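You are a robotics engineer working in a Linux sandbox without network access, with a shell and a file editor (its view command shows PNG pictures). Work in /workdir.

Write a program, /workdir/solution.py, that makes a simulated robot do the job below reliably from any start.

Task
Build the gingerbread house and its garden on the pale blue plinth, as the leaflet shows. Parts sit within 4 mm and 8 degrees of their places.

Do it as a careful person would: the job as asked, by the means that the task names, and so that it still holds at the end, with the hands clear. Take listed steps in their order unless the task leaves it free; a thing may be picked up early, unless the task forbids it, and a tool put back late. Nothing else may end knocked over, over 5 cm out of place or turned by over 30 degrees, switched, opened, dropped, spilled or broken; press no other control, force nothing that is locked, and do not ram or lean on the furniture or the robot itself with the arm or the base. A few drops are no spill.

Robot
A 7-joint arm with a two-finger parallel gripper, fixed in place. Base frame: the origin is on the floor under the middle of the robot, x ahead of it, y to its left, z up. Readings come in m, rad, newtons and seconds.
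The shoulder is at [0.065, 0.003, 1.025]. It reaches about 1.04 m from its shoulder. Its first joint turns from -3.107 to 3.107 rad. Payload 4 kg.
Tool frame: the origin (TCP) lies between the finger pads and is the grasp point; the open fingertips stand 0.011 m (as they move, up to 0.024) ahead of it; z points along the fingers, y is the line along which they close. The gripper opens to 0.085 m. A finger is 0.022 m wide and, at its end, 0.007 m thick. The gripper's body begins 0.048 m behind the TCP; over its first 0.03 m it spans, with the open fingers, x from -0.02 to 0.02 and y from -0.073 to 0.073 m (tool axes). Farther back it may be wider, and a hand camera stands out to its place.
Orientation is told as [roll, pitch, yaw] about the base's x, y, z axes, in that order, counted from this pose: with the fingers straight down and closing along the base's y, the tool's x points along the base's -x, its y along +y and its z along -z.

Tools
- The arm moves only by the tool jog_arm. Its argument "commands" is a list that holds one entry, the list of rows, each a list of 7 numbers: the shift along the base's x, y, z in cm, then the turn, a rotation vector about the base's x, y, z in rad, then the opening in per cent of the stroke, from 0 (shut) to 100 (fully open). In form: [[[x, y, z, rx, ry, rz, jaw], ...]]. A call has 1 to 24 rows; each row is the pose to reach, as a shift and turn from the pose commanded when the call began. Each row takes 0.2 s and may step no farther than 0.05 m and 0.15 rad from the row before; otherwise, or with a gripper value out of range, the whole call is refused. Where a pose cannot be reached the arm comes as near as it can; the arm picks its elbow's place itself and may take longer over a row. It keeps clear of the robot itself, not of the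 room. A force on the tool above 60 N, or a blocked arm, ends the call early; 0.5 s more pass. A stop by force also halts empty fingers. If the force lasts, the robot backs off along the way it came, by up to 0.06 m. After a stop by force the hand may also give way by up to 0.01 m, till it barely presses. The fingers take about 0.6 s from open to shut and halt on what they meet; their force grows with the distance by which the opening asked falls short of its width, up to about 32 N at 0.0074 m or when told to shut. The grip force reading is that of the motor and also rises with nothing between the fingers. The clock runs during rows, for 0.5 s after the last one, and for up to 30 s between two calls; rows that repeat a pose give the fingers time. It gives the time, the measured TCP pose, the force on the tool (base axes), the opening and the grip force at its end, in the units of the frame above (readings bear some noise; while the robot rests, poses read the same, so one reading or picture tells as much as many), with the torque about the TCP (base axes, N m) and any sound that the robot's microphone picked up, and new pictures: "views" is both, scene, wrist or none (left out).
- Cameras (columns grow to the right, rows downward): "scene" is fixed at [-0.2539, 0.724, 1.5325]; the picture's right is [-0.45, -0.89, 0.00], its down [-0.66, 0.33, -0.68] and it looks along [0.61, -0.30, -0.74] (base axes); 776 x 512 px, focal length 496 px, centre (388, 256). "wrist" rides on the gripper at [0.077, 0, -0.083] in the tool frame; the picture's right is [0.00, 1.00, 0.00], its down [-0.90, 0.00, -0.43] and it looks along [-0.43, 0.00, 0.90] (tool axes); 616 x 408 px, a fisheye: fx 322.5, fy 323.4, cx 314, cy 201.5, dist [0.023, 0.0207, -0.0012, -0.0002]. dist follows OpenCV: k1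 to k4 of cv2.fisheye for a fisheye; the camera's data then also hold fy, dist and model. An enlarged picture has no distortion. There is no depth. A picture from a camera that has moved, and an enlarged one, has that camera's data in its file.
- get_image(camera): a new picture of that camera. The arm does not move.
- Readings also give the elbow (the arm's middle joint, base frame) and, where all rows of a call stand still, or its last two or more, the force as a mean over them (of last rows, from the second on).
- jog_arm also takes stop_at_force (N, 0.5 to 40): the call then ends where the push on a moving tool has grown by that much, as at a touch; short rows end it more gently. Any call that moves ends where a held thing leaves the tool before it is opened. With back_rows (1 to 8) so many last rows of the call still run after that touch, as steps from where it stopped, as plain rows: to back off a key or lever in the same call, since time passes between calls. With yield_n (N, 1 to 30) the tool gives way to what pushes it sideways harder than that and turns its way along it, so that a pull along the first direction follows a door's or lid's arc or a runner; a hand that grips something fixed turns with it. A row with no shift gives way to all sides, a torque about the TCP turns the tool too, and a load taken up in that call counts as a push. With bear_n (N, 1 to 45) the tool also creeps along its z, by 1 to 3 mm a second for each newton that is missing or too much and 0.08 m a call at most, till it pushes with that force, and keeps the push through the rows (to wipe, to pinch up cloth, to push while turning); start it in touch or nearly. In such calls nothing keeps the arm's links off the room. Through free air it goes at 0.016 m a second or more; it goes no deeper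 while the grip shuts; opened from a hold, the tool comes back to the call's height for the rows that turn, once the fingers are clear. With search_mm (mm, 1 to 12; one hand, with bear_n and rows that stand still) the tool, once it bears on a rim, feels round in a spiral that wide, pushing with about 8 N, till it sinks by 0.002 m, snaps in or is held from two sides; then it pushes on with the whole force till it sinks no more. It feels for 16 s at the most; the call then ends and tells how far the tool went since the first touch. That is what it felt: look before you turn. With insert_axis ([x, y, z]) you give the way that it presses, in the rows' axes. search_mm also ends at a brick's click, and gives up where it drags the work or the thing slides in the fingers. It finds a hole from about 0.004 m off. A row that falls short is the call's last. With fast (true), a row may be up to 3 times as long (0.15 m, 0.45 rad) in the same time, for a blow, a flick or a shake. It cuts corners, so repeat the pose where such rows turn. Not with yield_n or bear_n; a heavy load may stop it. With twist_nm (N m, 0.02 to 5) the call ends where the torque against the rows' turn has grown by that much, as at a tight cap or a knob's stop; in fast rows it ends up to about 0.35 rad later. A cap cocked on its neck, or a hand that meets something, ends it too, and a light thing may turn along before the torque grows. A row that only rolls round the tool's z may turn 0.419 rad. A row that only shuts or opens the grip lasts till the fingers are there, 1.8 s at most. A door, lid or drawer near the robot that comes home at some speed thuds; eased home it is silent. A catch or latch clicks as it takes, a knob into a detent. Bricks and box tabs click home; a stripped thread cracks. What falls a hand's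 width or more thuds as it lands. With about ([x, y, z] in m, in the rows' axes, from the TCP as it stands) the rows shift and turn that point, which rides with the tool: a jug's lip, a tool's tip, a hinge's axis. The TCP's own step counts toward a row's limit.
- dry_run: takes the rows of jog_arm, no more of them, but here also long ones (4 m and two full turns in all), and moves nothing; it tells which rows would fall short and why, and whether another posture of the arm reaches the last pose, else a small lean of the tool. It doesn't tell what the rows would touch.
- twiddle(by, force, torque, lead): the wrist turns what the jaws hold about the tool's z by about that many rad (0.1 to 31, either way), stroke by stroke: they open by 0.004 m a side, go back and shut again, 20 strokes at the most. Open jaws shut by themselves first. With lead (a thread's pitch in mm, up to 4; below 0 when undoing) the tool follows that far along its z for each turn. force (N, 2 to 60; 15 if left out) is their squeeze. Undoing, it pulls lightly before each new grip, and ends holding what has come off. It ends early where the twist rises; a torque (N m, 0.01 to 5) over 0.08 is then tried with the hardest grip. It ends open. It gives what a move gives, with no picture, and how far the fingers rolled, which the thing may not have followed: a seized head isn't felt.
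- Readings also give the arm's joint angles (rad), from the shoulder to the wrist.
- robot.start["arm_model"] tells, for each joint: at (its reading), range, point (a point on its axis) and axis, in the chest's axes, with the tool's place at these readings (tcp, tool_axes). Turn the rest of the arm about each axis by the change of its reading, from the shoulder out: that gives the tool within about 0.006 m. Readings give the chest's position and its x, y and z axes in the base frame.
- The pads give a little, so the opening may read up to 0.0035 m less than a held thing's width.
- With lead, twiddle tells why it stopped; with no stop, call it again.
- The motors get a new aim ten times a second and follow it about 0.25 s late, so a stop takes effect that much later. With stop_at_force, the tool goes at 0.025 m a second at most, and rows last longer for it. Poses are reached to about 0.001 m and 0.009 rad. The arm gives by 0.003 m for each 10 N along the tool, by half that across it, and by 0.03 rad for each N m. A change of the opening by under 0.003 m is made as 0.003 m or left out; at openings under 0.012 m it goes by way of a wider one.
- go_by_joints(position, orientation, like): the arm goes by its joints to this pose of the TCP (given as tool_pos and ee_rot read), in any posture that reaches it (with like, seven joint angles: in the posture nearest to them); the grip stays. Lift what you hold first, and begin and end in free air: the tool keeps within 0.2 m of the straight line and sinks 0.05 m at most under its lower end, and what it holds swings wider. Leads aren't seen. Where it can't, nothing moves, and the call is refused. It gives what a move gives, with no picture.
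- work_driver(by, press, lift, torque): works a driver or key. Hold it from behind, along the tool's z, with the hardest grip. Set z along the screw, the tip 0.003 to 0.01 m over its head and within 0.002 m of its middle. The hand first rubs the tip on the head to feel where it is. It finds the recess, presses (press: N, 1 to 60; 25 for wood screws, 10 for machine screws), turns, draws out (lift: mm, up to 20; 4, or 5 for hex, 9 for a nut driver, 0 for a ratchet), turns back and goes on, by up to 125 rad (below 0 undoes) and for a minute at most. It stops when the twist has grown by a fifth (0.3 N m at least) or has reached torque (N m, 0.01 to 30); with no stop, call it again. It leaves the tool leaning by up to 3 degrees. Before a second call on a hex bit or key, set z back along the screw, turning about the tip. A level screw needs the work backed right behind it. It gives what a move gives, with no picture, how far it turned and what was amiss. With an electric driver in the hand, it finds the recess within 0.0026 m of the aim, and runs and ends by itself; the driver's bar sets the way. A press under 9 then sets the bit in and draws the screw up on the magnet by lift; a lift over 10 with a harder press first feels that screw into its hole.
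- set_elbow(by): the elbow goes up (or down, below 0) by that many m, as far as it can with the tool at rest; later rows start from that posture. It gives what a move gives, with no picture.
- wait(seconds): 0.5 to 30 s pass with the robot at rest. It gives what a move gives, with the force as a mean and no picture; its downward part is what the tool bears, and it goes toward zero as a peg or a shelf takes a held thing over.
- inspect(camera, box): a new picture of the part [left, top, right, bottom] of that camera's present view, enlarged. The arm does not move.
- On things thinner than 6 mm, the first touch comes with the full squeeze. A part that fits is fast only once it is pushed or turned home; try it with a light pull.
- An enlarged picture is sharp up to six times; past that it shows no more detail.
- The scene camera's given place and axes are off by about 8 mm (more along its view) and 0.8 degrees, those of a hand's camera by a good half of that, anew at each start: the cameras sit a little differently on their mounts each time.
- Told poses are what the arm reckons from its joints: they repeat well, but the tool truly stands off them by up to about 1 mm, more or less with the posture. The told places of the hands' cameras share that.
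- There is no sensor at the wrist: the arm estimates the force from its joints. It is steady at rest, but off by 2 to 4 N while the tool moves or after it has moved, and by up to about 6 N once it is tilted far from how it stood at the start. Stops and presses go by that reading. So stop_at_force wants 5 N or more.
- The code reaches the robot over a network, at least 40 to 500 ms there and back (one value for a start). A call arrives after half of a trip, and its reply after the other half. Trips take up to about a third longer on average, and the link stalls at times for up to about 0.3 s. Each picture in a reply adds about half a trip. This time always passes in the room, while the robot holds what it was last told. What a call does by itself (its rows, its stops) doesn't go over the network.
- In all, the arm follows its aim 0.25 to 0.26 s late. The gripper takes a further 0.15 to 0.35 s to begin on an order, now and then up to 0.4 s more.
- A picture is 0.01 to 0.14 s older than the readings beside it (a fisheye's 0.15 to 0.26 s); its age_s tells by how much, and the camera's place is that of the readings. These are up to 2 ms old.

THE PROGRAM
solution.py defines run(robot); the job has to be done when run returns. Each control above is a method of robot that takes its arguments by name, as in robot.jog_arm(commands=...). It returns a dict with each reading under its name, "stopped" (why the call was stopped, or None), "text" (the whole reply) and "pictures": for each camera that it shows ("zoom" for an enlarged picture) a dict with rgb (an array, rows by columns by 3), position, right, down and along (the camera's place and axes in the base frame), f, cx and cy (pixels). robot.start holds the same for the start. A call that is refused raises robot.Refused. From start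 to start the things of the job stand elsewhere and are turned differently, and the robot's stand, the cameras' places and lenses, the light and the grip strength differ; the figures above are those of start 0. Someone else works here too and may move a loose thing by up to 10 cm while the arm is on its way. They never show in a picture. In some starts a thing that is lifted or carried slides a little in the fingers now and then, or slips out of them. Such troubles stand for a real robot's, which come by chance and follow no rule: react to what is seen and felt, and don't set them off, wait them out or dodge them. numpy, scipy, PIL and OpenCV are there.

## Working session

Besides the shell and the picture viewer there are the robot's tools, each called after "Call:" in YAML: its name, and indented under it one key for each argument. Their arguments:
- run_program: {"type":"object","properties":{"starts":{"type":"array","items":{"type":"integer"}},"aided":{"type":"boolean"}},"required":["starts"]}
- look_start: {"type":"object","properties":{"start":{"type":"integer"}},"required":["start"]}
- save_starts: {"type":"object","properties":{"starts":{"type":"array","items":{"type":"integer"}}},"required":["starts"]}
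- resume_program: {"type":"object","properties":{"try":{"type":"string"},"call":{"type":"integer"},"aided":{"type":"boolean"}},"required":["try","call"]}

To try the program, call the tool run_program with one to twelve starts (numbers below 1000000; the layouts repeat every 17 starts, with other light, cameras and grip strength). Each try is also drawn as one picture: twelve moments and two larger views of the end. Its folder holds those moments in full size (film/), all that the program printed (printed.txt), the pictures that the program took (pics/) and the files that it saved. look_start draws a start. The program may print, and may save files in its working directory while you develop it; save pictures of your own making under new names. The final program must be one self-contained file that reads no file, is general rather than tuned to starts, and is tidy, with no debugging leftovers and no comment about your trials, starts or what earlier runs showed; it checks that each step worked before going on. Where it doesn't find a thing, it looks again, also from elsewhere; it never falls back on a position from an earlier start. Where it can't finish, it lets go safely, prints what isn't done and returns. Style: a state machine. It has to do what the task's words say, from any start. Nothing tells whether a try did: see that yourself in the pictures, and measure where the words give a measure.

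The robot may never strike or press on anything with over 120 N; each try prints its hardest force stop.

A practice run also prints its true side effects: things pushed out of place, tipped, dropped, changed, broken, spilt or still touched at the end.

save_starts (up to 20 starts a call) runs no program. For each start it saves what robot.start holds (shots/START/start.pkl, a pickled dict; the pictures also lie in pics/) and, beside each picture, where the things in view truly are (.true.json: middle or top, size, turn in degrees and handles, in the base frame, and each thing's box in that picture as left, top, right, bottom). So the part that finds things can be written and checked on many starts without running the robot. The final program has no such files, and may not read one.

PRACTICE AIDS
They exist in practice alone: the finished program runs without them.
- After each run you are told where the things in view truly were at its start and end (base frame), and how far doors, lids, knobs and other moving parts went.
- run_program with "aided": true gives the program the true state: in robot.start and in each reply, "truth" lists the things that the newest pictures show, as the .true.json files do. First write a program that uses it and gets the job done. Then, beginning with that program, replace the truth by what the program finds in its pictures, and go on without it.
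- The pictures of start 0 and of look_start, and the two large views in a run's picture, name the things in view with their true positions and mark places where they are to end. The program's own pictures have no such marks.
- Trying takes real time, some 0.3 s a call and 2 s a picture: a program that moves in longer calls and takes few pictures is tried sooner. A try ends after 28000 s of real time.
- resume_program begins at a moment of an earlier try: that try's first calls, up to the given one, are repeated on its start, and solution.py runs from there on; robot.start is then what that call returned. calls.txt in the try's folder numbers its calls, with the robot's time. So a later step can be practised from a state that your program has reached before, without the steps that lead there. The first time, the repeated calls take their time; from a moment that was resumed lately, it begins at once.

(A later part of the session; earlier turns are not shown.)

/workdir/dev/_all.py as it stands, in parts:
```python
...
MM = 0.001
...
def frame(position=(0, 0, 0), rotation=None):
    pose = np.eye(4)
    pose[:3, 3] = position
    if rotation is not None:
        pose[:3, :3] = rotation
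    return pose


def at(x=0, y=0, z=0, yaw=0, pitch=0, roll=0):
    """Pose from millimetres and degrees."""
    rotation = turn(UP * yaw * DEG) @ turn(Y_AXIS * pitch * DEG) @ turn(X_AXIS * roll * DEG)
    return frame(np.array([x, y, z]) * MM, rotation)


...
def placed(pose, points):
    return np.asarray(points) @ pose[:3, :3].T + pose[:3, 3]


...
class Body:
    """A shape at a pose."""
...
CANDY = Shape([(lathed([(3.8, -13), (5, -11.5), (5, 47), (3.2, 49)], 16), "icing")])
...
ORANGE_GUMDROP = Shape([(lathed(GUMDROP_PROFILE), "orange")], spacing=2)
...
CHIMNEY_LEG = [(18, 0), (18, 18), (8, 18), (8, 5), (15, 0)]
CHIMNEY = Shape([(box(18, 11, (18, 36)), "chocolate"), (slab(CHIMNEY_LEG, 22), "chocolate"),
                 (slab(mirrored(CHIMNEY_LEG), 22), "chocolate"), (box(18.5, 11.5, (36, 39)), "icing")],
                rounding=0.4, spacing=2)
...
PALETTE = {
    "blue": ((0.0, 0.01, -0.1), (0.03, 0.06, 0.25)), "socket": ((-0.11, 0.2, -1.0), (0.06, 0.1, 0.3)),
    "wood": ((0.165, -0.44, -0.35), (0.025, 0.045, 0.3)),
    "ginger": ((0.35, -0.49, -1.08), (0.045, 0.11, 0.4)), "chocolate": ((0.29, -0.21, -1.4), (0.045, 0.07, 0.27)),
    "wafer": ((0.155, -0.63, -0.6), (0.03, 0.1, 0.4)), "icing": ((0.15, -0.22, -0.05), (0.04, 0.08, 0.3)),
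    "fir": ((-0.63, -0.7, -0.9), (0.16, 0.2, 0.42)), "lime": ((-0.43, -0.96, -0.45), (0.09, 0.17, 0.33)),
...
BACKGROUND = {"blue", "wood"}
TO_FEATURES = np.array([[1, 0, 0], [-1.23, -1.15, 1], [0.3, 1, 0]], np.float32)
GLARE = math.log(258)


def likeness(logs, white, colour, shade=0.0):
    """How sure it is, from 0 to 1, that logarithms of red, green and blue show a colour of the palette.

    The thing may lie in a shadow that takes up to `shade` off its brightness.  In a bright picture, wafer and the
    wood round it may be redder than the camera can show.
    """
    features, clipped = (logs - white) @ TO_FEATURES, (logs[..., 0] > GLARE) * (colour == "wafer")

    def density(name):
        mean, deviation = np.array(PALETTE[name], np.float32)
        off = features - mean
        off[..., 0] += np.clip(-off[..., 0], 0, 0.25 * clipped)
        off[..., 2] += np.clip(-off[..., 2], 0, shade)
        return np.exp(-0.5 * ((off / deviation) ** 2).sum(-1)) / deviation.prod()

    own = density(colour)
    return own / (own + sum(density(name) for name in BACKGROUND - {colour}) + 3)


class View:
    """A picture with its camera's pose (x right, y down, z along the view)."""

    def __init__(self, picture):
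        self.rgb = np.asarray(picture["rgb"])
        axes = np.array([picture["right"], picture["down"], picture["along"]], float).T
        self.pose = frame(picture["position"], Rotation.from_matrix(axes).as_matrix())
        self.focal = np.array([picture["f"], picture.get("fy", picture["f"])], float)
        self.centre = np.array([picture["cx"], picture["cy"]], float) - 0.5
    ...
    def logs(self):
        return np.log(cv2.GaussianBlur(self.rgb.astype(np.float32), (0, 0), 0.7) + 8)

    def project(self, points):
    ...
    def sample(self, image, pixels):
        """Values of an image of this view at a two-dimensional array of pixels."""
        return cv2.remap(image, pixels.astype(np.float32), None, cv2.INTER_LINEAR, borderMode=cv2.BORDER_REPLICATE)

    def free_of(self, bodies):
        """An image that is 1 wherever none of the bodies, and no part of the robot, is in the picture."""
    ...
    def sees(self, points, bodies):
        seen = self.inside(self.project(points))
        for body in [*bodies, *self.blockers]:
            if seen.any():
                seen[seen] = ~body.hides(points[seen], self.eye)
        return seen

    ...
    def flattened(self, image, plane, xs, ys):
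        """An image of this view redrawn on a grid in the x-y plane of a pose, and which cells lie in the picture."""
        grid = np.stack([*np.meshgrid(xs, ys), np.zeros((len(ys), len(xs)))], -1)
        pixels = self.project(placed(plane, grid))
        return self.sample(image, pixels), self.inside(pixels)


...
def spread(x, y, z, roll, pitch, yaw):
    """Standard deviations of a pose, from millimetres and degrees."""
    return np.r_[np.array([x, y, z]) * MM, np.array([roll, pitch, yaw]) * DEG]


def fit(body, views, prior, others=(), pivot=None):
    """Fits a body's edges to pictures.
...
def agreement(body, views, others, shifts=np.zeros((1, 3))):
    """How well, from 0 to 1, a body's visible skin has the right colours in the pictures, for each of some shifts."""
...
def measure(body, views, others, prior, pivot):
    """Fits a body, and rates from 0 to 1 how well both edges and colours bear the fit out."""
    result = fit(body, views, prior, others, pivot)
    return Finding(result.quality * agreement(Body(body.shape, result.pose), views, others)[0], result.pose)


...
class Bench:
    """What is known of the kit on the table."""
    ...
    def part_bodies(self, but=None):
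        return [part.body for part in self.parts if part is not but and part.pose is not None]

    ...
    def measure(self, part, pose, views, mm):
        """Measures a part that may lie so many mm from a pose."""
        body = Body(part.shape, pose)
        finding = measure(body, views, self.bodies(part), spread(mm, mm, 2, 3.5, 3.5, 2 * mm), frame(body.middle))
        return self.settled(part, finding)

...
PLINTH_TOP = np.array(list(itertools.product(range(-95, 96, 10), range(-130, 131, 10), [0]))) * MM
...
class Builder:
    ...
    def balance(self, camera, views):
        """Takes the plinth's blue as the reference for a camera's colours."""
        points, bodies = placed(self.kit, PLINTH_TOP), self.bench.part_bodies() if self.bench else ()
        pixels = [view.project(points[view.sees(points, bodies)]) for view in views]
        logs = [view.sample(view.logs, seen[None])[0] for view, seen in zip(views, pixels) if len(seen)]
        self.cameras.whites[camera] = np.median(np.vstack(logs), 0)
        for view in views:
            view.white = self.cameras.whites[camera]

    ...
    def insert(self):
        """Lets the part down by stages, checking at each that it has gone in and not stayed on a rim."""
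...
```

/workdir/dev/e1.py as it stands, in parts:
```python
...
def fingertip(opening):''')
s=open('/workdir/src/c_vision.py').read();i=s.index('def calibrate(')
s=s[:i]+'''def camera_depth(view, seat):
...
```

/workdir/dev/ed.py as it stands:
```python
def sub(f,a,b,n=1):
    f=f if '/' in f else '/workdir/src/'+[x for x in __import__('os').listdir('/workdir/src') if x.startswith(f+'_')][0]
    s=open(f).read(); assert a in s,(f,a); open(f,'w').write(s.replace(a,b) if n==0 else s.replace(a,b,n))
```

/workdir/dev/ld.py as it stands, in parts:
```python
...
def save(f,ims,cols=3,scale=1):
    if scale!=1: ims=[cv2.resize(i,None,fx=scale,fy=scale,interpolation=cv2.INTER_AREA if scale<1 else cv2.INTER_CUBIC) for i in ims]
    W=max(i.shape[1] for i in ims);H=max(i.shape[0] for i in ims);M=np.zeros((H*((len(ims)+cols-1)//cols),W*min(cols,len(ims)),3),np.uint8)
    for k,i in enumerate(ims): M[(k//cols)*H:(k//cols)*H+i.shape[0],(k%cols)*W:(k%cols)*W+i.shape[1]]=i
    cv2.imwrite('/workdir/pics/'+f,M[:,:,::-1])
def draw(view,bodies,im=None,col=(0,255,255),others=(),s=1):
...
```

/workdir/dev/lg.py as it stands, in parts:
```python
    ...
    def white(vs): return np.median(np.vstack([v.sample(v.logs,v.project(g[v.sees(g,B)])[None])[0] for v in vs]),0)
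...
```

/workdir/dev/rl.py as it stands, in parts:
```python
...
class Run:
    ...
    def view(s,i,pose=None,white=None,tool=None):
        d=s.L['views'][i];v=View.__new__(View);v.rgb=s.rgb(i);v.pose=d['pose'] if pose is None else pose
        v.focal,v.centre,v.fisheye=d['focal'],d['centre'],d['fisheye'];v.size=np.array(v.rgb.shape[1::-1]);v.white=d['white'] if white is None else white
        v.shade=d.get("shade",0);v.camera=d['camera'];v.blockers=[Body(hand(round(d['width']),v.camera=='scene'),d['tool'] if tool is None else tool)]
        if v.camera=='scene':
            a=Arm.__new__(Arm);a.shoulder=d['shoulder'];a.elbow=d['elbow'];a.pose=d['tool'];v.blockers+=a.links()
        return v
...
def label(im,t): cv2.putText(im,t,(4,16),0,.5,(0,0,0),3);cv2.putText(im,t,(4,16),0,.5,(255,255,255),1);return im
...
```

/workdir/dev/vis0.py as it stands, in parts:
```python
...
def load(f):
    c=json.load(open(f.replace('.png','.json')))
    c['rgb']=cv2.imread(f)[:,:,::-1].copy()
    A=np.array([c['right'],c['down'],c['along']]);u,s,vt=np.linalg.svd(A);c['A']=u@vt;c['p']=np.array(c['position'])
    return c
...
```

View /workdir/pics/m.png

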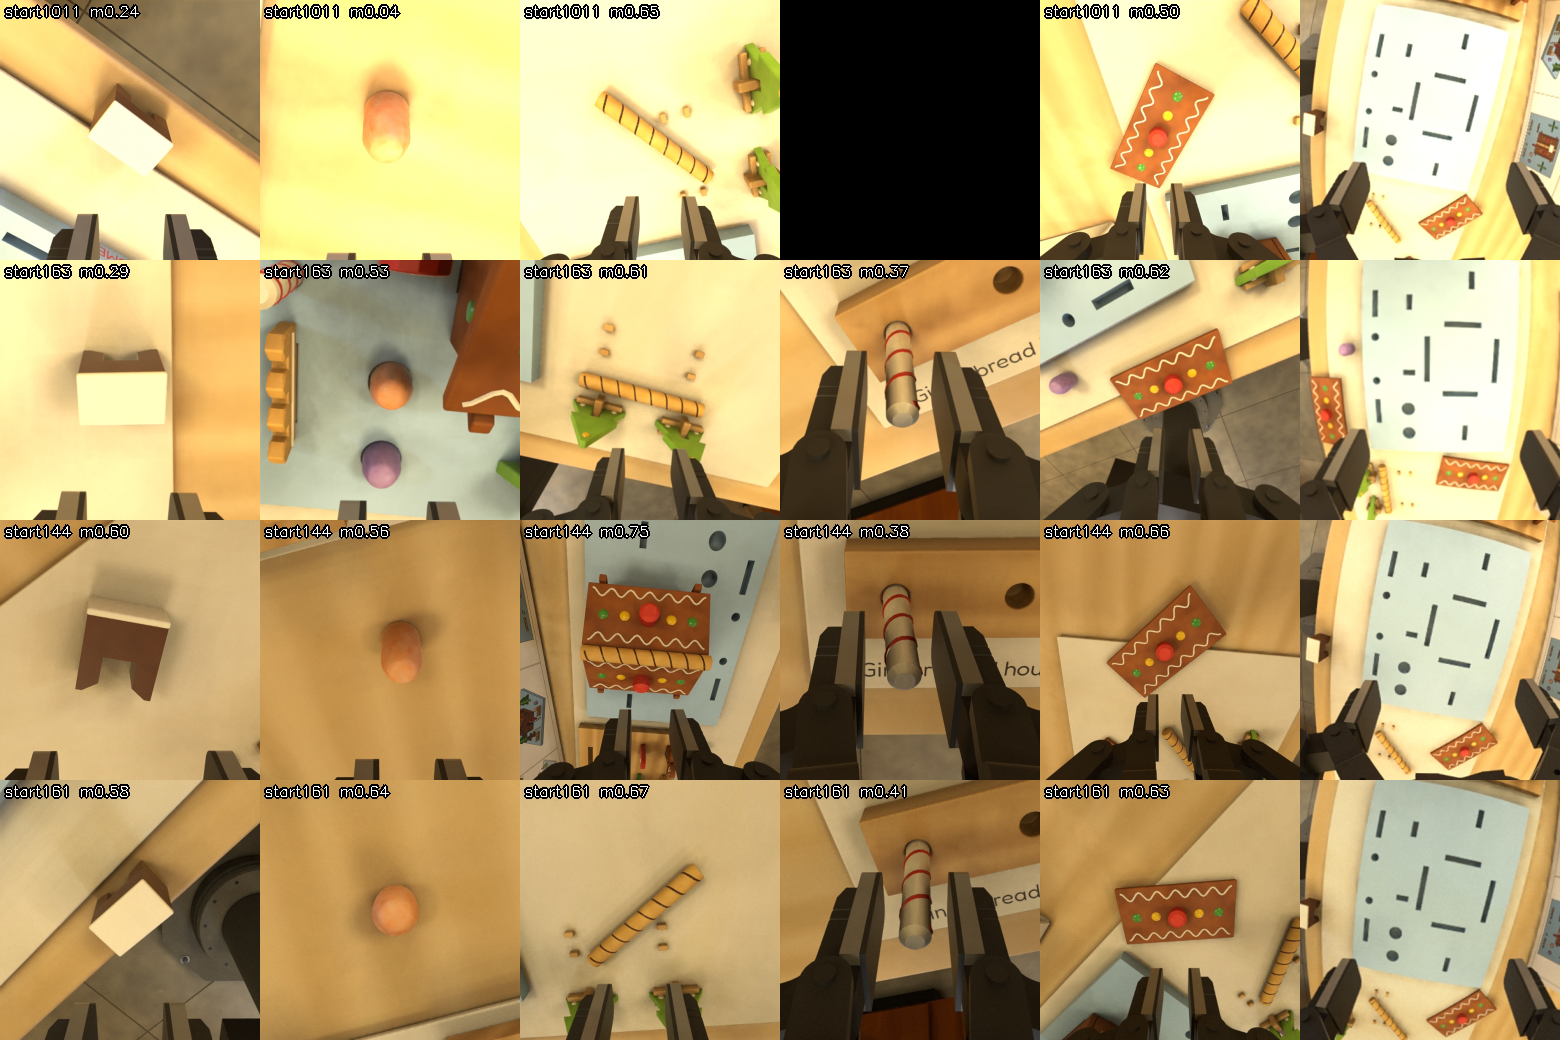

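```bash
cd /workdir/dev && cat > t75.py <<'E'
from rl import *
W=[];Ws=[]
for n in pickle.load(open('t67.pkl','rb')):
    w=pickle.load(open(f'/workdir/runs/{n}/log.pkl','rb'))['snaps'][0]['whites']
    if w['wrist'].max()<5.5: W.append(w['wrist']-w['wrist'][2])
    Ws.append(w['scene']-w['scene'][2])
print(np.mean(W,0).round(3),np.std(W,0).round(3),np.std(np.array(W)@TO_FEATURES,0).round(3),np.mean(Ws,0).round(3),np.std(Ws,0).round(3))
for n in ('056_start1011','056_start163','051_start144','052_start146'):
    R=Run(n);S=R.L['snaps'][0];B=Bench(S['kit']);P=placed(B.kit,PLINTH_TOP);L=[];M=[]
    for i,d in enumerate(R.L['views']):
        if d['camera']=='wrist' and d['state'] in ('calibrate','survey'):
            v=R.view(i)
            if d['state']=='calibrate': v.pose=v.pose@S['errors']['wrist']
            s=v.sees(P,B.part_bodies())
            if s.any(): L.append(v.sample(v.logs,v.project(P[s])[None])[0])
            Q=placed(B.kit,np.array([(x,y,-17) for x in range(-160,120,10) for y in range(-400,-150,10)])*MM);s=v.sees(Q,B.part_bodies())
            if s.any(): M.append(v.sample(v.logs,v.project(Q[s])[None])[0])
    L=np.vstack(L);ok=(L.max(1)<np.log(255))&(L[:,2]>np.median(L[:,2])-.3);w=np.median(L,0)
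    print(n,len(L),ok.sum(),(np.exp(w)-8).round(),np.median(L[ok]-L[ok][:,2:],0).round(3))
    M=np.vstack(M);F=(M-w)@TO_FEATURES;ok=M.max(1)<np.log(255)
    print('   mat',ok.mean().round(2),np.percentile(F,[16,50,84],axis=0).T.round(2).tolist())
E
python t75.py
```

```text
[0.061 0.116 0.   ] [0.046 0.02  0.   ] [0.025 0.023 0.02 ] [0.06  0.116 0.   ] [0.042 0.019 0.   ]
056_start1011 3636 157 [255. 255. 251.] [0.034 0.048 0.   ]
   mat 0.14 [[-0.06, -0.04, 0.0], [-0.37, -0.16, -0.09], [-0.18, -0.0, 0.0]]
056_start163 3865 410 [253. 255. 229.] [0.097 0.13  0.   ]
   mat 0.18 [[-0.04, -0.02, 0.08], [-0.31, -0.15, -0.07], [-0.33, -0.0, 0.0]]
051_start144 3404 3158 [192. 198. 175.] [0.088 0.119 0.   ]
   mat 0.69 [[0.08, 0.1, 0.14], [-0.3, -0.21, -0.2], [-0.32, 0.04, 0.14]]
052_start146 3875 3613 [194. 205. 180.] [0.075 0.126 0.   ]
   mat 0.52 [[0.09, 0.1, 0.14], [-0.33, -0.21, -0.19], [-0.38, 0.06, 0.13]]
```

```bash
cd /workdir && cp -r src src_bak10 && python - <<'E'
import sys,re
sys.path.insert(0,'dev')
from ed import sub
s=open('src/c_vision.py').read()
a=s.index('GLARE = math.log(258)');b=s.index('class View:')
s=s[:a]+'''GLARE = math.log(258)
USUAL_BLUE = np.array([0.06, 0.12, 0], np.float32)


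def likeness(logs, white, colour, shade=0.0):
    """How sure it is, from 0 to 1, that logarithms of red, green and blue show a colour of the palette.

    The thing may lie in a shadow that takes up to `shade` off its brightness.  Where the red alone is overexposed,
    the thing may be any amount redder than it looks, and may as well be the mat, which is as pale as icing.
    """
    features, clipped = (logs - white) @ TO_FEATURES, (logs[..., 0] > GLARE) & (logs[..., 1] < GLARE)

    def density(name):
        mean, deviation = np.array(PALETTE[name], np.float32)
        off = features - mean
        off[..., 2] += np.clip(-off[..., 2], 0, shade)
        off[clipped, 0] = np.maximum(off[clipped, 0], 0)
        breadth = np.where(clipped, 0.3, deviation[0]) * deviation[1:].prod()
        return np.exp(-0.5 * ((off / deviation) ** 2).sum(-1)) / breadth

    own = density(colour)
    mat = clipped * density("icing") if colour != "icing" and clipped.any() else 0
    return own / (own + mat + sum(density(name) for name in BACKGROUND - {colour}) + 3)


'''+s[b:]
open('src/c_vision.py','w').write(s)
sub('i','''        """Takes the plinth's blue as the reference for a camera's colours."""''','''        """Takes the plinth's blue as the reference for a camera's colours, making up for what is overexposed of it."""''')
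sub('i','''        self.cameras.whites[camera] = np.median(np.vstack(logs), 0)
''','''        white = np.median(np.vstack(logs), 0)
        self.cameras.whites[camera] = np.where(white > GLARE, np.maximum(white, white[2] + USUAL_BLUE), white)
''')
E
cd dev && cat > t76.py <<'E'
from rl import *
import _all, importlib.util
old={};exec(''.join(open(f).read() for f in sorted(glob.glob('/workdir/src_bak10/[a-y]_*.py'))),old)
new_l,old_l=_all.likeness,old['likeness']
fix=lambda w:np.where(w>GLARE,np.maximum(w,w[2]+USUAL_BLUE),w)
for n in sys.argv[1:]:
    R=Run(n);out=collections.defaultdict(list)
    for k,f in enumerate(R.fits):
        if f['who'] not in ('examine','sight_part','confirm','sight_held') or f['shape']=='PLINTH' or f['who']=='sight_held' and k%3: continue
        b,V,prior,O,pv,r=R.fit(k);b=Body(b.shape,r.pose);m=[]
        for v in V: v.shade=f.get('shade',0)
        for l in (old_l,new_l):
            _all.likeness=l
            if l is new_l:
                for v in V: v.white=fix(v.white)
            m.append(measure(b,V,O,spread(.5,.5,.5,1,1,1),frame(b.middle)).merit)
        out[f['shape']].append(m)
    print(n)
    for s,m in out.items():
        m=np.array(m);d=m[:,1]-m[:,0];print(f'   {s:15s} n{len(m):2d} mean {m[:,0].mean():.2f}->{m[:,1].mean():.2f} min {m[:,0].min():.2f}->{m[:,1].min():.2f} change {d.min():+.2f}..{d.max():+.2f}')
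E
(python t76.py 056_start1011 056_start1015 > t76a.out & python t76.py 056_start163 051_start129 > t76b.out; wait); cat t76a.out t76b.out
```

```text
056_start1011
   DOOR_GABLE      n 4 mean 0.73->0.80 min 0.56->0.73 change +0.00..+0.26
   WINDOW_GABLE    n 4 mean 0.67->0.76 min 0.44->0.70 change +0.01..+0.26
   WALL            n17 mean 0.61->0.73 min 0.38->0.44 change +0.01..+0.33
   PANEL           n10 mean 0.54->0.62 min 0.43->0.45 change -0.02..+0.14
   ROLL            n 8 mean 0.60->0.55 min 0.46->0.37 change -0.14..+0.04
   CHIMNEY         n 7 mean 0.37->0.51 min 0.21->0.31 change +0.04..+0.34
   DARK_TREE       n 9 mean 0.67->0.68 min 0.59->0.55 change -0.04..+0.08
   LIGHT_TREE      n 9 mean 0.73->0.73 min 0.71->0.68 change -0.04..+0.05
   DOOR            n 4 mean 0.62->0.70 min 0.50->0.68 change +0.01..+0.18
   FIGURE          n 5 mean 0.55->0.67 min 0.46->0.56 change +0.00..+0.27
   ORANGE_GUMDROP  n 1 mean 0.04->0.19 min 0.04->0.19 change +0.15..+0.15
056_start1015
   DOOR_GABLE      n 4 mean 0.86->0.86 min 0.82->0.82 change -0.00..-0.00
   WINDOW_GABLE    n 4 mean 0.83->0.83 min 0.74->0.74 change -0.00..-0.00
   WALL            n 9 mean 0.70->0.70 min 0.43->0.43 change -0.00..+0.01
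   PANEL           n12 mean 0.62->0.62 min 0.41->0.42 change -0.01..+0.01
   ROLL            n 6 mean 0.58->0.58 min 0.50->0.50 change -0.01..+0.00
   CHIMNEY         n 6 mean 0.58->0.58 min 0.42->0.43 change -0.01..+0.03
   DARK_TREE       n 9 mean 0.67->0.67 min 0.43->0.43 change +0.00..+0.00
   LIGHT_TREE      n12 mean 0.71->0.71 min 0.47->0.47 change +0.00..+0.00
   DOOR            n 5 mean 0.66->0.66 min 0.62->0.62 change -0.00..-0.00
   FIGURE          n 5 mean 0.66->0.66 min 0.47->0.47 change -0.00..+0.00
   ORANGE_GUMDROP  n 6 mean 0.59->0.60 min 0.25->0.25 change -0.01..+0.02
   PURPLE_GUMDROP  n 6 mean 0.65->0.65 min 0.49->0.49 change +0.00..+0.00
   CANDY           n10 mean 0.45->0.45 min 0.18->0.18 change -0.00..+0.02
   FENCE           n11 mean 0.41->0.41 min 0.24->0.24 change -0.00..+0.00
056_start163
   DOOR_GABLE      n 5 mean 0.70->0.72 min 0.66->0.66 change -0.00..+0.05
   WINDOW_GABLE    n 4 mean 0.77->0.77 min 0.68->0.70 change -0.01..+0.02
   WALL            n 9 mean 0.64->0.67 min 0.40->0.42 change -0.00..+0.10
   PANEL           n14 mean 0.54->0.56 min 0.35->0.41 change +0.00..+0.05
   ROLL            n 7 mean 0.58->0.55 min 0.49->0.46 change -0.08..-0.01
   CHIMNEY         n10 mean 0.36->0.42 min 0.11->0.11 change -0.00..+0.10
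   DARK_TREE       n10 mean 0.63->0.63 min 0.45->0.44 change -0.01..+0.02
   LIGHT_TREE      n14 mean 0.63->0.63 min 0.46->0.44 change -0.02..+0.01
   DOOR            n 6 mean 0.53->0.55 min 0.46->0.47 change -0.00..+0.05
   FIGURE          n 6 mean 0.53->0.56 min 0.36->0.38 change +0.01..+0.12
   ORANGE_GUMDROP  n 9 mean 0.38->0.46 min 0.00->0.00 change +0.00..+0.18
   PURPLE_GUMDROP  n 7 mean 0.62->0.64 min 0.57->0.60 change +0.00..+0.04
   CANDY           n16 mean 0.30->0.32 min 0.02->0.03 change -0.01..+0.05
   FENCE           n14 mean 0.39->0.38 min 0.25->0.22 change -0.06..+0.04
051_start129
   DOOR_GABLE      n 5 mean 0.73->0.73 min 0.70->0.70 change -0.00..-0.00
   WINDOW_GABLE    n 4 mean 0.76->0.76 min 0.70->0.70 change -0.00..-0.00
   WALL            n10 mean 0.66->0.66 min 0.42->0.42 change -0.00..-0.00
   PANEL           n12 mean 0.60->0.60 min 0.47->0.47 change -0.00..+0.00
   ROLL            n 6 mean 0.56->0.56 min 0.47->0.47 change -0.00..+0.00
   CHIMNEY         n 6 mean 0.61->0.61 min 0.46->0.46 change -0.00..+0.02
   DARK_TREE       n10 mean 0.67->0.67 min 0.44->0.44 change +0.00..+0.00
   LIGHT_TREE      n12 mean 0.69->0.69 min 0.49->0.49 change +0.00..+0.00
   DOOR            n 5 mean 0.65->0.65 min 0.58->0.58 change -0.00..-0.00
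   FIGURE          n 5 mean 0.67->0.67 min 0.46->0.46 change -0.00..-0.00
   ORANGE_GUMDROP  n 6 mean 0.55->0.55 min 0.21->0.21 change +0.00..+0.00
   PURPLE_GUMDROP  n 6 mean 0.64->0.64 min 0.49->0.49 change +0.00..+0.00
   CANDY           n10 mean 0.44->0.44 min 0.15->0.15 change -0.00..+0.00
   FENCE           n21 mean 0.35->0.35 min 0.15->0.15 change -0.00..+0.00
```

```bash
cd /workdir/dev && cat > t77.py <<'E'
from rl import *
fix=lambda w:np.where(w>GLARE,np.maximum(w,w[2]+USUAL_BLUE),w)
g=lambda a:np.repeat((np.clip(a,0,1)*255).astype(np.uint8)[...,None],3,2)
ims=[]
for n,sel in (('056_start1011',lambda f:f['shape']=='ORANGE_GUMDROP'),('056_start163',lambda f:f['shape'] in('ORANGE_GUMDROP','CHIMNEY','CANDY') and f['result'][1]<.14)):
    R=Run(n)
    for k,f in enumerate(R.fits):
        if not sel(f): continue
        b,V,prior,O,pv,r=R.fit(k);b=Body(b.shape,r.pose)
        for v in V: v.shade=f.get('shade',0);v.white=fix(v.white)
        q=fit(b,V,spread(.5,.5,.5,1,1,1),O,frame(b.middle));print(n,k,f['who'],f['shape'],round(q.quality,2),agreement(Body(b.shape,q.pose),V,O).round(2))
        col=dict(ORANGE_GUMDROP='orange',CHIMNEY='chocolate',CANDY='icing')[f['shape']]
        for v in V[:2]:
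            ims+=[label(cv2.resize(draw(v,[Body(b.shape,q.pose)],None,(0,0,255),O),(300,300),interpolation=cv2.INTER_AREA),f'{k}'),cv2.resize(g(likeness(v.logs,v.white,col,v.shade)),(300,300))]
        if n.endswith('1011'):
            v=V[0];P=placed(q.pose,np.array([(0,0,z) for z in range(-5,34,3)])*MM);L=v.sample(v.logs,v.project(P)[None])[0]
            print(np.c_[(np.exp(L)-8).round(),((L-v.white)@TO_FEATURES).round(2)])
save('m.png',ims[:24],4)
E
python t77.py
```

```text
056_start1011 182 examine ORANGE_GUMDROP 0.38 [0.5]
[[242.   144.    84.     0.4   -0.28  -0.65]
 [253.   147.    85.     0.42  -0.3   -0.63]
 [255.   168.   102.     0.32  -0.27  -0.5 ]
 [255.   175.   112.     0.3   -0.23  -0.46]
 [255.   182.   119.     0.27  -0.22  -0.42]
 [254.   183.   116.     0.26  -0.25  -0.42]
 [255.   186.   114.     0.23  -0.28  -0.4 ]
 [255.   195.   120.     0.19  -0.29  -0.36]
 [255.   227.   135.     0.04  -0.35  -0.21]
 [255.   241.   133.    -0.03  -0.42  -0.16]
 [255.   255.   154.    -0.06  -0.35  -0.1 ]
 [254.   254.   160.    -0.05  -0.31  -0.1 ]
 [255.   254.   153.    -0.06  -0.36  -0.1 ]]
056_start163 90 examine CHIMNEY 0.24 [0.44]
056_start163 171 examine ORANGE_GUMDROP 0.05 [0.01]
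056_start163 193 sight_part CANDY 0.39 [0.33]
056_start163 197 sight_held CANDY 0.38 [0.44]
056_start163 199 sight_held CANDY 0.39 [0.28]
056_start163 201 sight_held CANDY 0.3 [0.1]
056_start163 213 sight_held CANDY 0.42 [0.32]
056_start163 215 sight_held CANDY 0.38 [0.3]
```

View /workdir/pics/m.png

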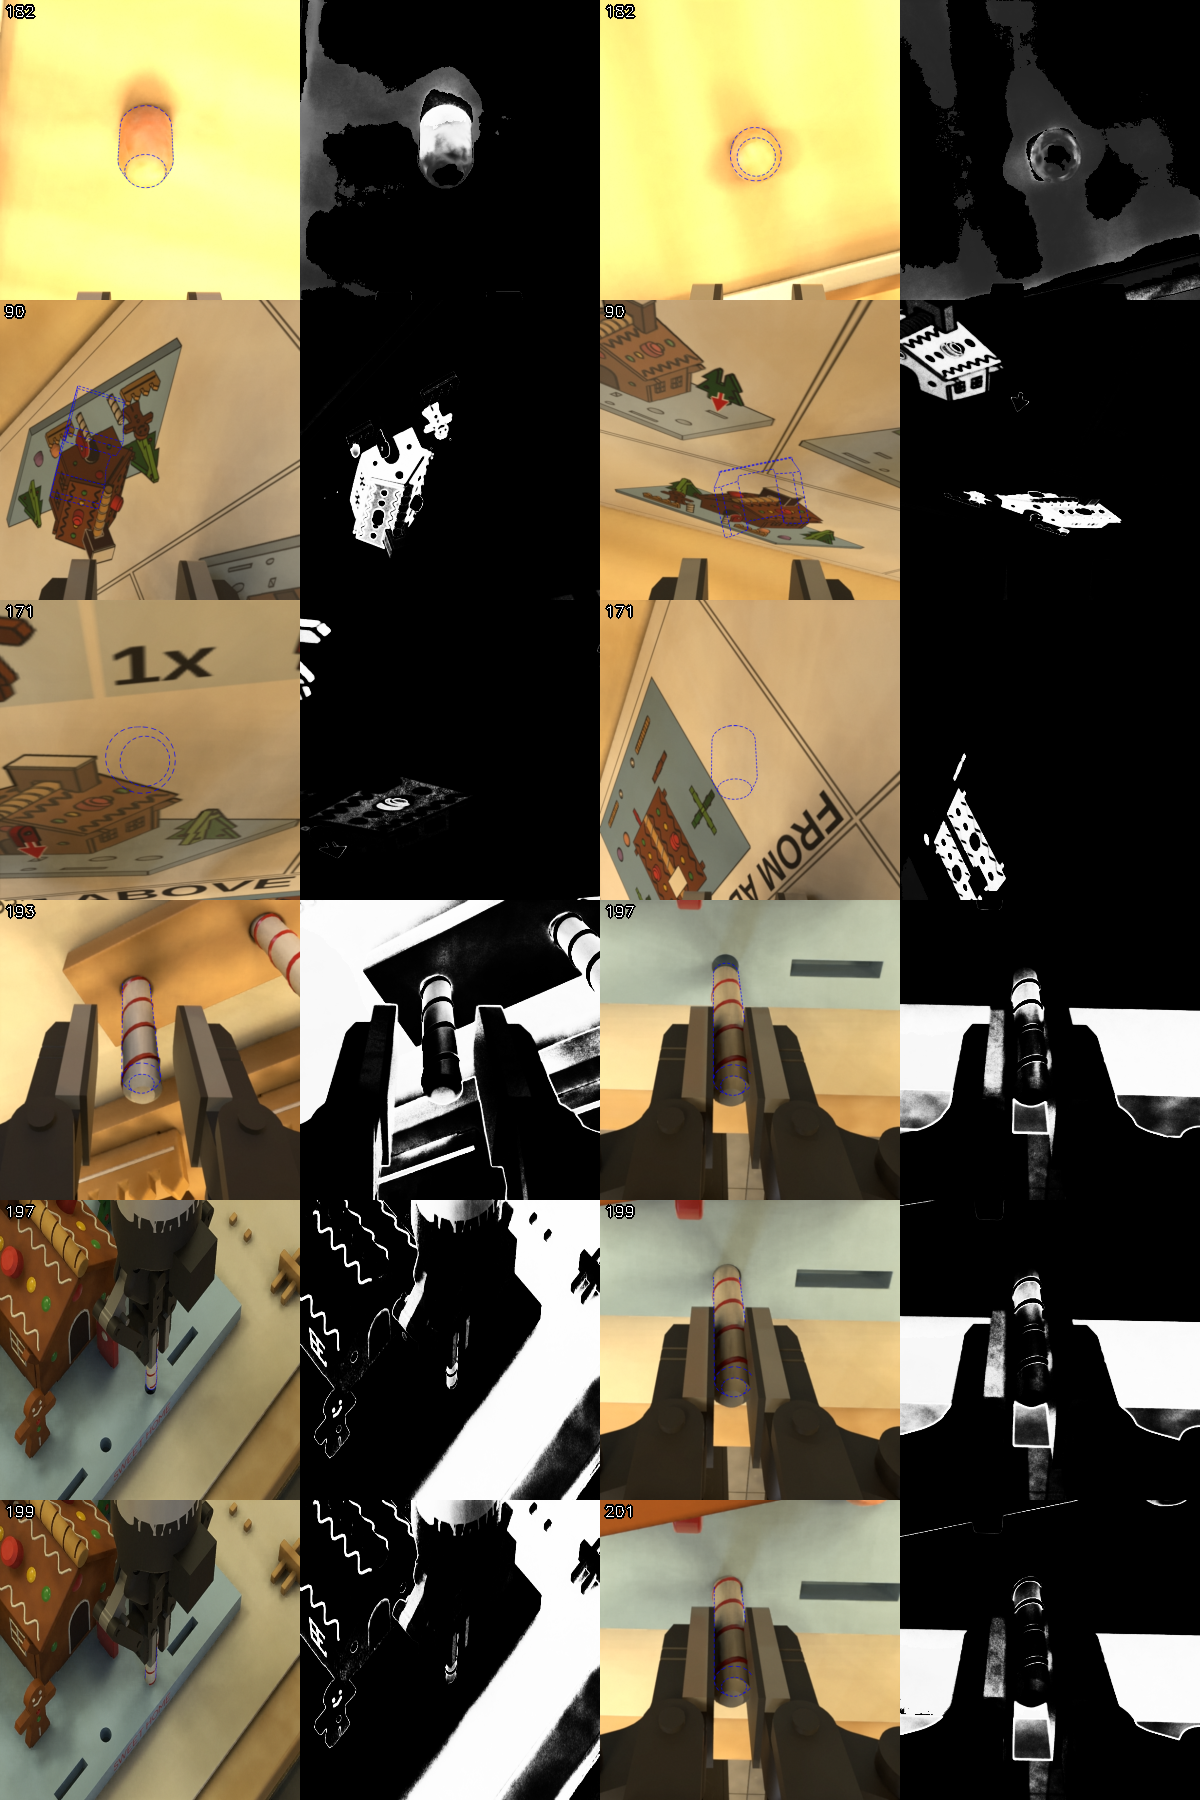

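```bash
cd /workdir && python - <<'E'
import re,glob
rows=[]
for f in glob.glob('runs/0[2-5]*/log.txt'):
    for l in open(f):
        m=re.match(r'   (at_rest|locate) (.*) m([\d.]+) \[ *(-?\d+)\. +(-?\d+)\. +(-?\d+)\.\]',l)
        if m and int(m[4])>150: rows.append((float(m[3]),m[1],m[2],int(m[4]),int(m[5]),f.split('/')[1]))
rows.sort(reverse=True);seen=set()
for r in rows:
    k=(r[2],r[5],round(r[3]/30),round(r[4]/30))
    if r[0]>=.15 and k not in seen: seen.add(k);print(r)
print(len(rows))
E
cd dev && cat > t78.py <<'E'
from rl import *
names=pickle.load(open('t67.pkl','rb'));done={};ims=[]
for n in names:
    s=int(n.split('start')[1])%17
    if s in done: continue
    done[s]=1;R=Run(n);S=R.L['snaps'][0]
    V=[R.view(i) for i,d in enumerate(R.L['views']) if d['state']=='survey' and d['camera']=='wrist']
    xs, ys = np.arange(0.05, 0.30, .003), np.arange(-0.64, 0.64, .003);rgb=0;w=1e-3
    for v in V:
        im,ins=v.flattened(v.rgb,S['kit']@at(z=-23),xs,ys);f=ins*v.flattened(v.free_of([]),S['kit']@at(z=-23),xs,ys)[0];rgb=rgb+im*f[...,None];w=w+f
    im=(rgb/w[...,None]).astype(np.uint8).transpose(1,0,2)[::-1].copy()
    for x in (150,200): im[len(xs)-1-round((x-50)/3),::4]=(255,0,255)
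    ims.append(label(im,str(s)))
save('m.png',ims,3)
E
python t78.py
```

```text
(0.81, 'locate', 'purple gumdrop', 206, 219, '056_start1004')
(0.78, 'locate', 'orange gumdrop', 228, 373, '052_start139')
(0.71, 'locate', 'orange gumdrop', 228, 373, '056_start1006')
(0.7, 'locate', 'orange gumdrop', 228, 374, '029_start71')
(0.69, 'locate', 'orange gumdrop', 227, 373, '048_start122')
(0.69, 'locate', 'orange gumdrop', 227, 373, '027_start54')
(0.67, 'locate', 'orange gumdrop', 227, 373, '026_start54')
(0.63, 'locate', 'orange gumdrop', 229, 372, '036_start88')
(0.63, 'locate', 'orange gumdrop', 228, 374, '024_start37')
(0.61, 'at_rest', 'ridge roll', 198, -297, '023_start40')
(0.6, 'at_rest', 'ridge roll', 199, -296, '036_start91')
(0.6, 'at_rest', 'ridge roll', 198, -297, '020_start40')
(0.57, 'at_rest', 'ridge roll', 197, -297, '029_start74')
(0.56, 'at_rest', 'ridge roll', 197, -298, '052_start142')
(0.55, 'at_rest', 'ridge roll', 195, -299, '020_start40')
(0.52, 'at_rest', 'ridge roll', 198, -297, '048_start125')
(0.43, 'locate', 'ridge roll', 200, -299, '026_start57')
(0.29, 'at_rest', 'purple gumdrop', 289, 345, '050_start127')
(0.29, 'at_rest', 'purple gumdrop', 285, 341, '044_start93')
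(0.26, 'at_rest', 'orange gumdrop', 290, -162, '056_start1000')
(0.26, 'at_rest', 'chimney', 255, 202, '036_start88')
(0.26, 'at_rest', 'chimney', 230, 233, '029_start63')
(0.24, 'at_rest', 'orange gumdrop', 286, 371, '051_start144')
(0.24, 'at_rest', 'chimney', 255, 206, '029_start71')
(0.23, 'locate', 'orange gumdrop', 283, -199, '056_start163')
(0.23, 'locate', 'chimney', 389, 120, '051_start144')
(0.23, 'locate', 'chimney', 233, 95, '051_start144')
(0.22, 'locate', 'chimney', 265, -58, '056_start163')
(0.22, 'at_rest', 'purple gumdrop', 284, 371, '051_start144')
(0.22, 'at_rest', 'orange gumdrop', 289, 348, '050_start127')
(0.22, 'at_rest', 'orange gumdrop', 278, -228, '048_start128')
(0.22, 'at_rest', 'orange gumdrop', 270, -268, '052_start146')
(0.22, 'at_rest', 'chimney', 267, 199, '044_start96')
(0.22, 'at_rest', 'chimney', 185, 264, '050_start127')
(0.21, 'at_rest', 'purple gumdrop', 287, 388, '051_start144')
(0.21, 'at_rest', 'orange gumdrop', 285, 345, '044_start93')
(0.21, 'at_rest', 'orange gumdrop', 285, -220, '030_start77')
(0.21, 'at_rest', 'orange gumdrop', 271, -266, '028_start61')
(0.21, 'at_rest', 'orange gumdrop', 255, -193, '027_start44')
(0.21, 'at_rest', 'orange gumdrop', 254, -193, '028_start44')
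(0.21, 'at_rest', 'chimney', 244, 254, '028_start63')
(0.2, 'at_rest', 'orange gumdrop', 220, 361, '027_start54')
(0.2, 'at_rest', 'chimney', 257, 231, '044_start102')
(0.19, 'at_rest', 'purple gumdrop', 278, 356, '052_start161')
(0.19, 'at_rest', 'purple gumdrop', 220, 166, '052_start161')
(0.19, 'at_rest', 'orange gumdrop', 290, -186, '044_start101')
(0.19, 'at_rest', 'orange gumdrop', 273, 197, '044_start96')
(0.19, 'at_rest', 'orange gumdrop', 266, -261, '044_start95')
(0.19, 'at_rest', 'orange gumdrop', 264, -272, '046_start112')
(0.19, 'at_rest', 'chimney', 268, 329, '044_start93')
(0.19, 'at_rest', 'chimney', 263, 359, '051_start144')
(0.19, 'at_rest', 'chimney', 239, 257, '051_start131')
(0.18, 'at_rest', 'purple gumdrop', 284, 396, '028_start59')
(0.18, 'at_rest', 'orange gumdrop', 286, -220, '035_start77')
(0.18, 'at_rest', 'orange gumdrop', 262, -191, '056_start1013')
(0.18, 'at_rest', 'orange gumdrop', 253, -89, '036_start88')
(0.18, 'at_rest', 'chimney', 214, 210, '048_start121')
(0.18, 'at_rest', 'chimney', 199, 293, '051_start144')
(0.18, 'at_rest', 'chimney', 194, 203, '035_start75')
(0.18, 'at_rest', 'chimney', 194, 203, '030_start75')
(0.17, 'at_rest', 'purple gumdrop', 280, 144, '030_start85')
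(0.17, 'at_rest', 'orange gumdrop', 286, -242, '028_start60')
(0.17, 'at_rest', 'orange gumdrop', 261, -267, '030_start78')
(0.17, 'at_rest', 'orange gumdrop', 221, 362, '052_start139')
(0.17, 'at_rest', 'chimney', 277, -251, '056_start163')
(0.17, 'at_rest', 'chimney', 272, 202, '052_start147')
(0.17, 'at_rest', 'chimney', 261, 170, '056_start1016')
(0.17, 'at_rest', 'chimney', 213, 218, '044_start104')
(0.17, 'at_rest', 'chimney', 212, 223, '029_start70')
(0.16, 'at_rest', 'purple gumdrop', 285, 62, '056_start1016')
(0.16, 'at_rest', 'purple gumdrop', 280, 30, '051_start135')
(0.16, 'at_rest', 'purple gumdrop', 273, 196, '044_start96')
(0.16, 'at_rest', 'purple gumdrop', 240, 129, '028_start63')
(0.16, 'at_rest', 'purple gumdrop', 221, 140, '050_start127')
(0.16, 'at_rest', 'purple gumdrop', 209, 77, '035_start75')
(0.16, 'at_rest', 'orange gumdrop', 290, -176, '051_start152')
(0.16, 'at_rest', 'orange gumdrop', 269, 188, '036_start88')
(0.16, 'at_rest', 'orange gumdrop', 252, -81, '029_start71')
(0.16, 'at_rest', 'chimney', 358, 185, '051_start144')
(0.16, 'at_rest', 'chimney', 287, -248, '056_start163')
(0.16, 'at_rest', 'chimney', 262, 166, '052_start149')
(0.16, 'at_rest', 'chimney', 259, 175, '028_start64')
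(0.16, 'at_rest', 'chimney', 259, 167, '051_start133')
(0.16, 'at_rest', 'chimney', 257, -186, '027_start44')
(0.16, 'at_rest', 'chimney', 256, -187, '028_start44')
(0.16, 'at_rest', 'chimney', 194, 189, '056_start1010')
(0.16, 'at_rest', 'chimney', 185, 294, '028_start59')
(0.16, 'at_rest', 'chimney', 185, 264, '030_start76')
(0.15, 'at_rest', 'purple gumdrop', 284, 24, '051_start137')
(0.15, 'at_rest', 'purple gumdrop', 240, 130, '029_start63')
(0.15, 'at_rest', 'purple gumdrop', 218, 165, '044_start93')
(0.15, 'at_rest', 'purple gumdrop', 216, 164, '051_start144')
(0.15, 'at_rest', 'purple gumdrop', 210, 74, '030_start75')
(0.15, 'at_rest', 'orange gumdrop', 284, 398, '028_start59')
(0.15, 'at_rest', 'orange gumdrop', 260, -249, '044_start95')
(0.15, 'at_rest', 'chimney', 282, -102, '051_start144')
(0.15, 'at_rest', 'chimney', 278, 178, '036_start91')
(0.15, 'at_rest', 'chimney', 274, 204, '030_start79')
(0.15, 'at_rest', 'chimney', 274, 203, '035_start79')
(0.15, 'at_rest', 'chimney', 273, 38, '044_start98')
(0.15, 'at_rest', 'chimney', 264, -194, '056_start163')
(0.15, 'at_rest', 'chimney', 264, -261, '030_start78')
(0.15, 'at_rest', 'chimney', 262, 192, '056_start1006')
(0.15, 'at_rest', 'chimney', 261, 165, '044_start98')
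(0.15, 'at_rest', 'chimney', 259, 85, '051_start144')
(0.15, 'at_rest', 'chimney', 258, 165, '051_start132')
(0.15, 'at_rest', 'chimney', 257, 224, '052_start153')
(0.15, 'at_rest', 'chimney', 254, -75, '044_start95')
(0.15, 'at_rest', 'chimney', 253, -71, '028_start61')
(0.15, 'at_rest', 'chimney', 252, -75, '051_start129')
(0.15, 'at_rest', 'chimney', 235, 264, '036_start91')
(0.15, 'at_rest', 'chimney', 223, 141, '028_start59')
(0.15, 'at_rest', 'chimney', 223, 140, '050_start127')
(0.15, 'at_rest', 'chimney', 217, 209, '051_start138')
(0.15, 'at_rest', 'chimney', 189, 273, '044_start93')
1311
```

View /workdir/pics/m.png

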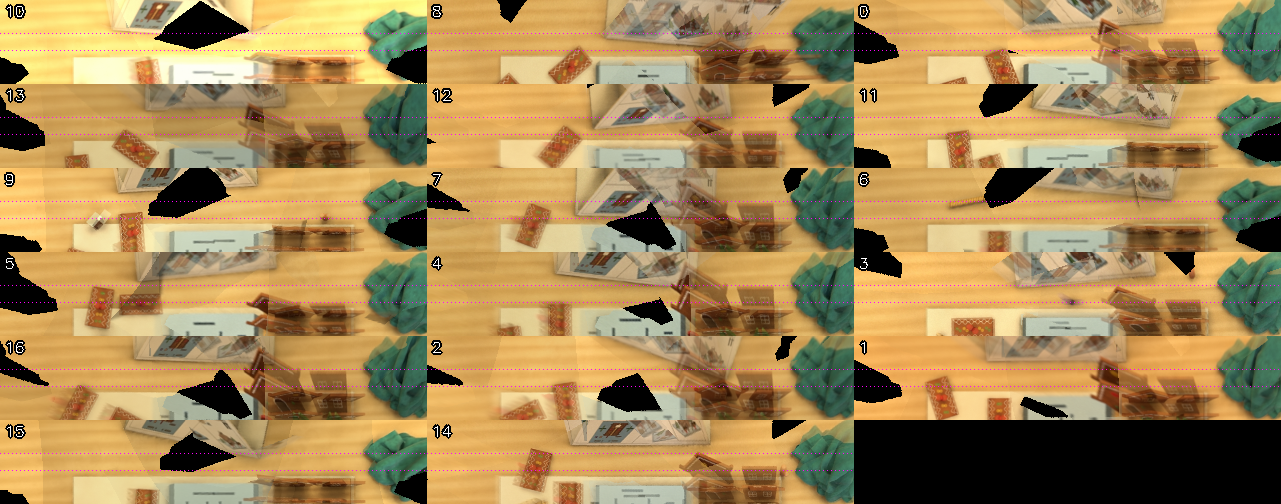

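```bash
cd /workdir && ls && wc -l src/*.py && grep -n "def weighed" -B40 -A50 src/f_parts.py
```

```text
dev
pics
runs
shots
solution.py
solution_final_a.py
solution_run045.py
src
src_bak1
src_bak10
src_bak2
src_bak3
src_bak4
src_bak5
src_bak6
src_bak7
src_bak8
src_bak9
start0
   269 src/a_geometry.py
   121 src/b_kit.py
   355 src/c_vision.py
   221 src/e_arm.py
   287 src/f_parts.py
   229 src/h_plan.py
   515 src/i_builder.py
  1997 total
228-        return Finding(finding.merit / (2 if sunk.any() else 1), pose)
229-
230-    def props(self, place, reach):
231-        """How a thing at a place may lean on a step within its reach: its tilts, each with the floor under it."""
232-        for way in (self.kit @ spins(4))[:, :3, 0]:
233-            floor, step = (self.ground(place + side * reach * way)[2] for side in (-1, 1))
234-            for span in (1.5 * reach, 0.8 * reach) if step - floor > 10 * MM else ():
235-                tilt = turn(np.cross(way, UP) * math.asin(min(0.8, (step - floor) / span)))
236-                yield frame(rotation=tilt), np.r_[place[:2], floor]
237-
238-    def at_rest(self, part, views, place):
239-        """The best finding of a part near a place, in any of the ways that it can lie there, flat or propped up."""
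240-        others, shape = self.bodies(part), part.shape
241-        views = [view for view in views if view.sees(place[None] + 10 * MM * UP, others)[0]]
242-        views = sorted(views, key=lambda view: np.linalg.norm(view.eye - place) / view.focal[0])[:5]
243-        steps = np.linspace(-1, 1, 5) * max(7 * MM, 0.2 * shape.radius)
244-        shifts, best = np.array(list(itertools.product(steps, steps, [0]))), NOTHING
245-        for tilt, floor in [(np.eye(4), place), *self.props(place, shape.radius)] if views else ():
246-            for rest in part.kind.rests:
247-                poses = [lying(shape, tilt @ spin @ rest, floor) for spin in spins(24)]
248-                scores = np.array([agreement(Body(shape, pose), views, (), shifts) for pose in poses])
249-                starts = [shifted(poses[k], shifts[scores[k].argmax()]) for k in np.argsort(-scores.max(1))[:3]]
250-                best = best_of([best, *(self.measure(part, start, views, 3.5) for start in starts)])
251-            if not 0.05 < best.merit < 0.4:
252-                break
253-        return best
254-
255-    def seatings(self, part, views):
256-        """Findings of a part in its place in the house, wedged over that as far as there is room, and in the kit."""
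257-        goal, others = self.goal(part), self.part_bodies(part)
258-        seats = [goal] + [goal @ wedge for wedge in part.kind.wedges
259-                          if gaps([Body(part.shape, goal @ wedge)], others, MM).min() > -2 * MM]
260-        seats += [] if part.home is None else [self.kit @ part.home]
261-        return [self.measure(part, seat, views, 2) for seat in seats]
262-
263-    def locate(self, part, views, around=None):
264-        """The best finding of a part that lies loose, anywhere or near a point.
265-
266-        A place at which a close look has not borne the part out counts only as a last resort.
267-        """
268:        def weighed(place):
269-            finding = self.at_rest(part, views, place)
270-            doubtful = any(np.linalg.norm((place - miss)[:2]) < 0.6 * part.shape.radius for miss in part.misses)
271-            return finding._replace(merit=min(finding.merit, 0.2)) if doubtful else finding
272-
273-        return best_of(map(weighed, self.sightings(part, views, around)))
274-
275-    def sits_right(self, part, pose):
276-        """Whether a part at a pose is within what the task allows of its place, with some margin."""
277-        goal = self.goal(part)
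278-        miss = np.linalg.norm(placed(pose - goal, part.shape.middle))
279-        axes = [0] if part.shape is ROLL else [2] if len(part.kind.twins) > 2 else [0, 2]
280-        return miss < 3.4 * MM and all(abs(goal[:3, axis] @ pose[:3, axis]) > math.cos(7 * DEG) for axis in axes)
281-
282-    def topmost(self, part):
283-        """The topmost of the placed parts that rest on a part and on each other, or else the part itself."""
284-        lifted = Body(part.shape, shifted(part.pose, 6 * MM * UP))
285-        resting = [other for other in self.parts[self.parts.index(part) + 1:]
286-                   if other.done and gaps([lifted], [other.body], MM)[0] < -2 * MM]
287-        return self.topmost(resting[-1]) if resting else part
```

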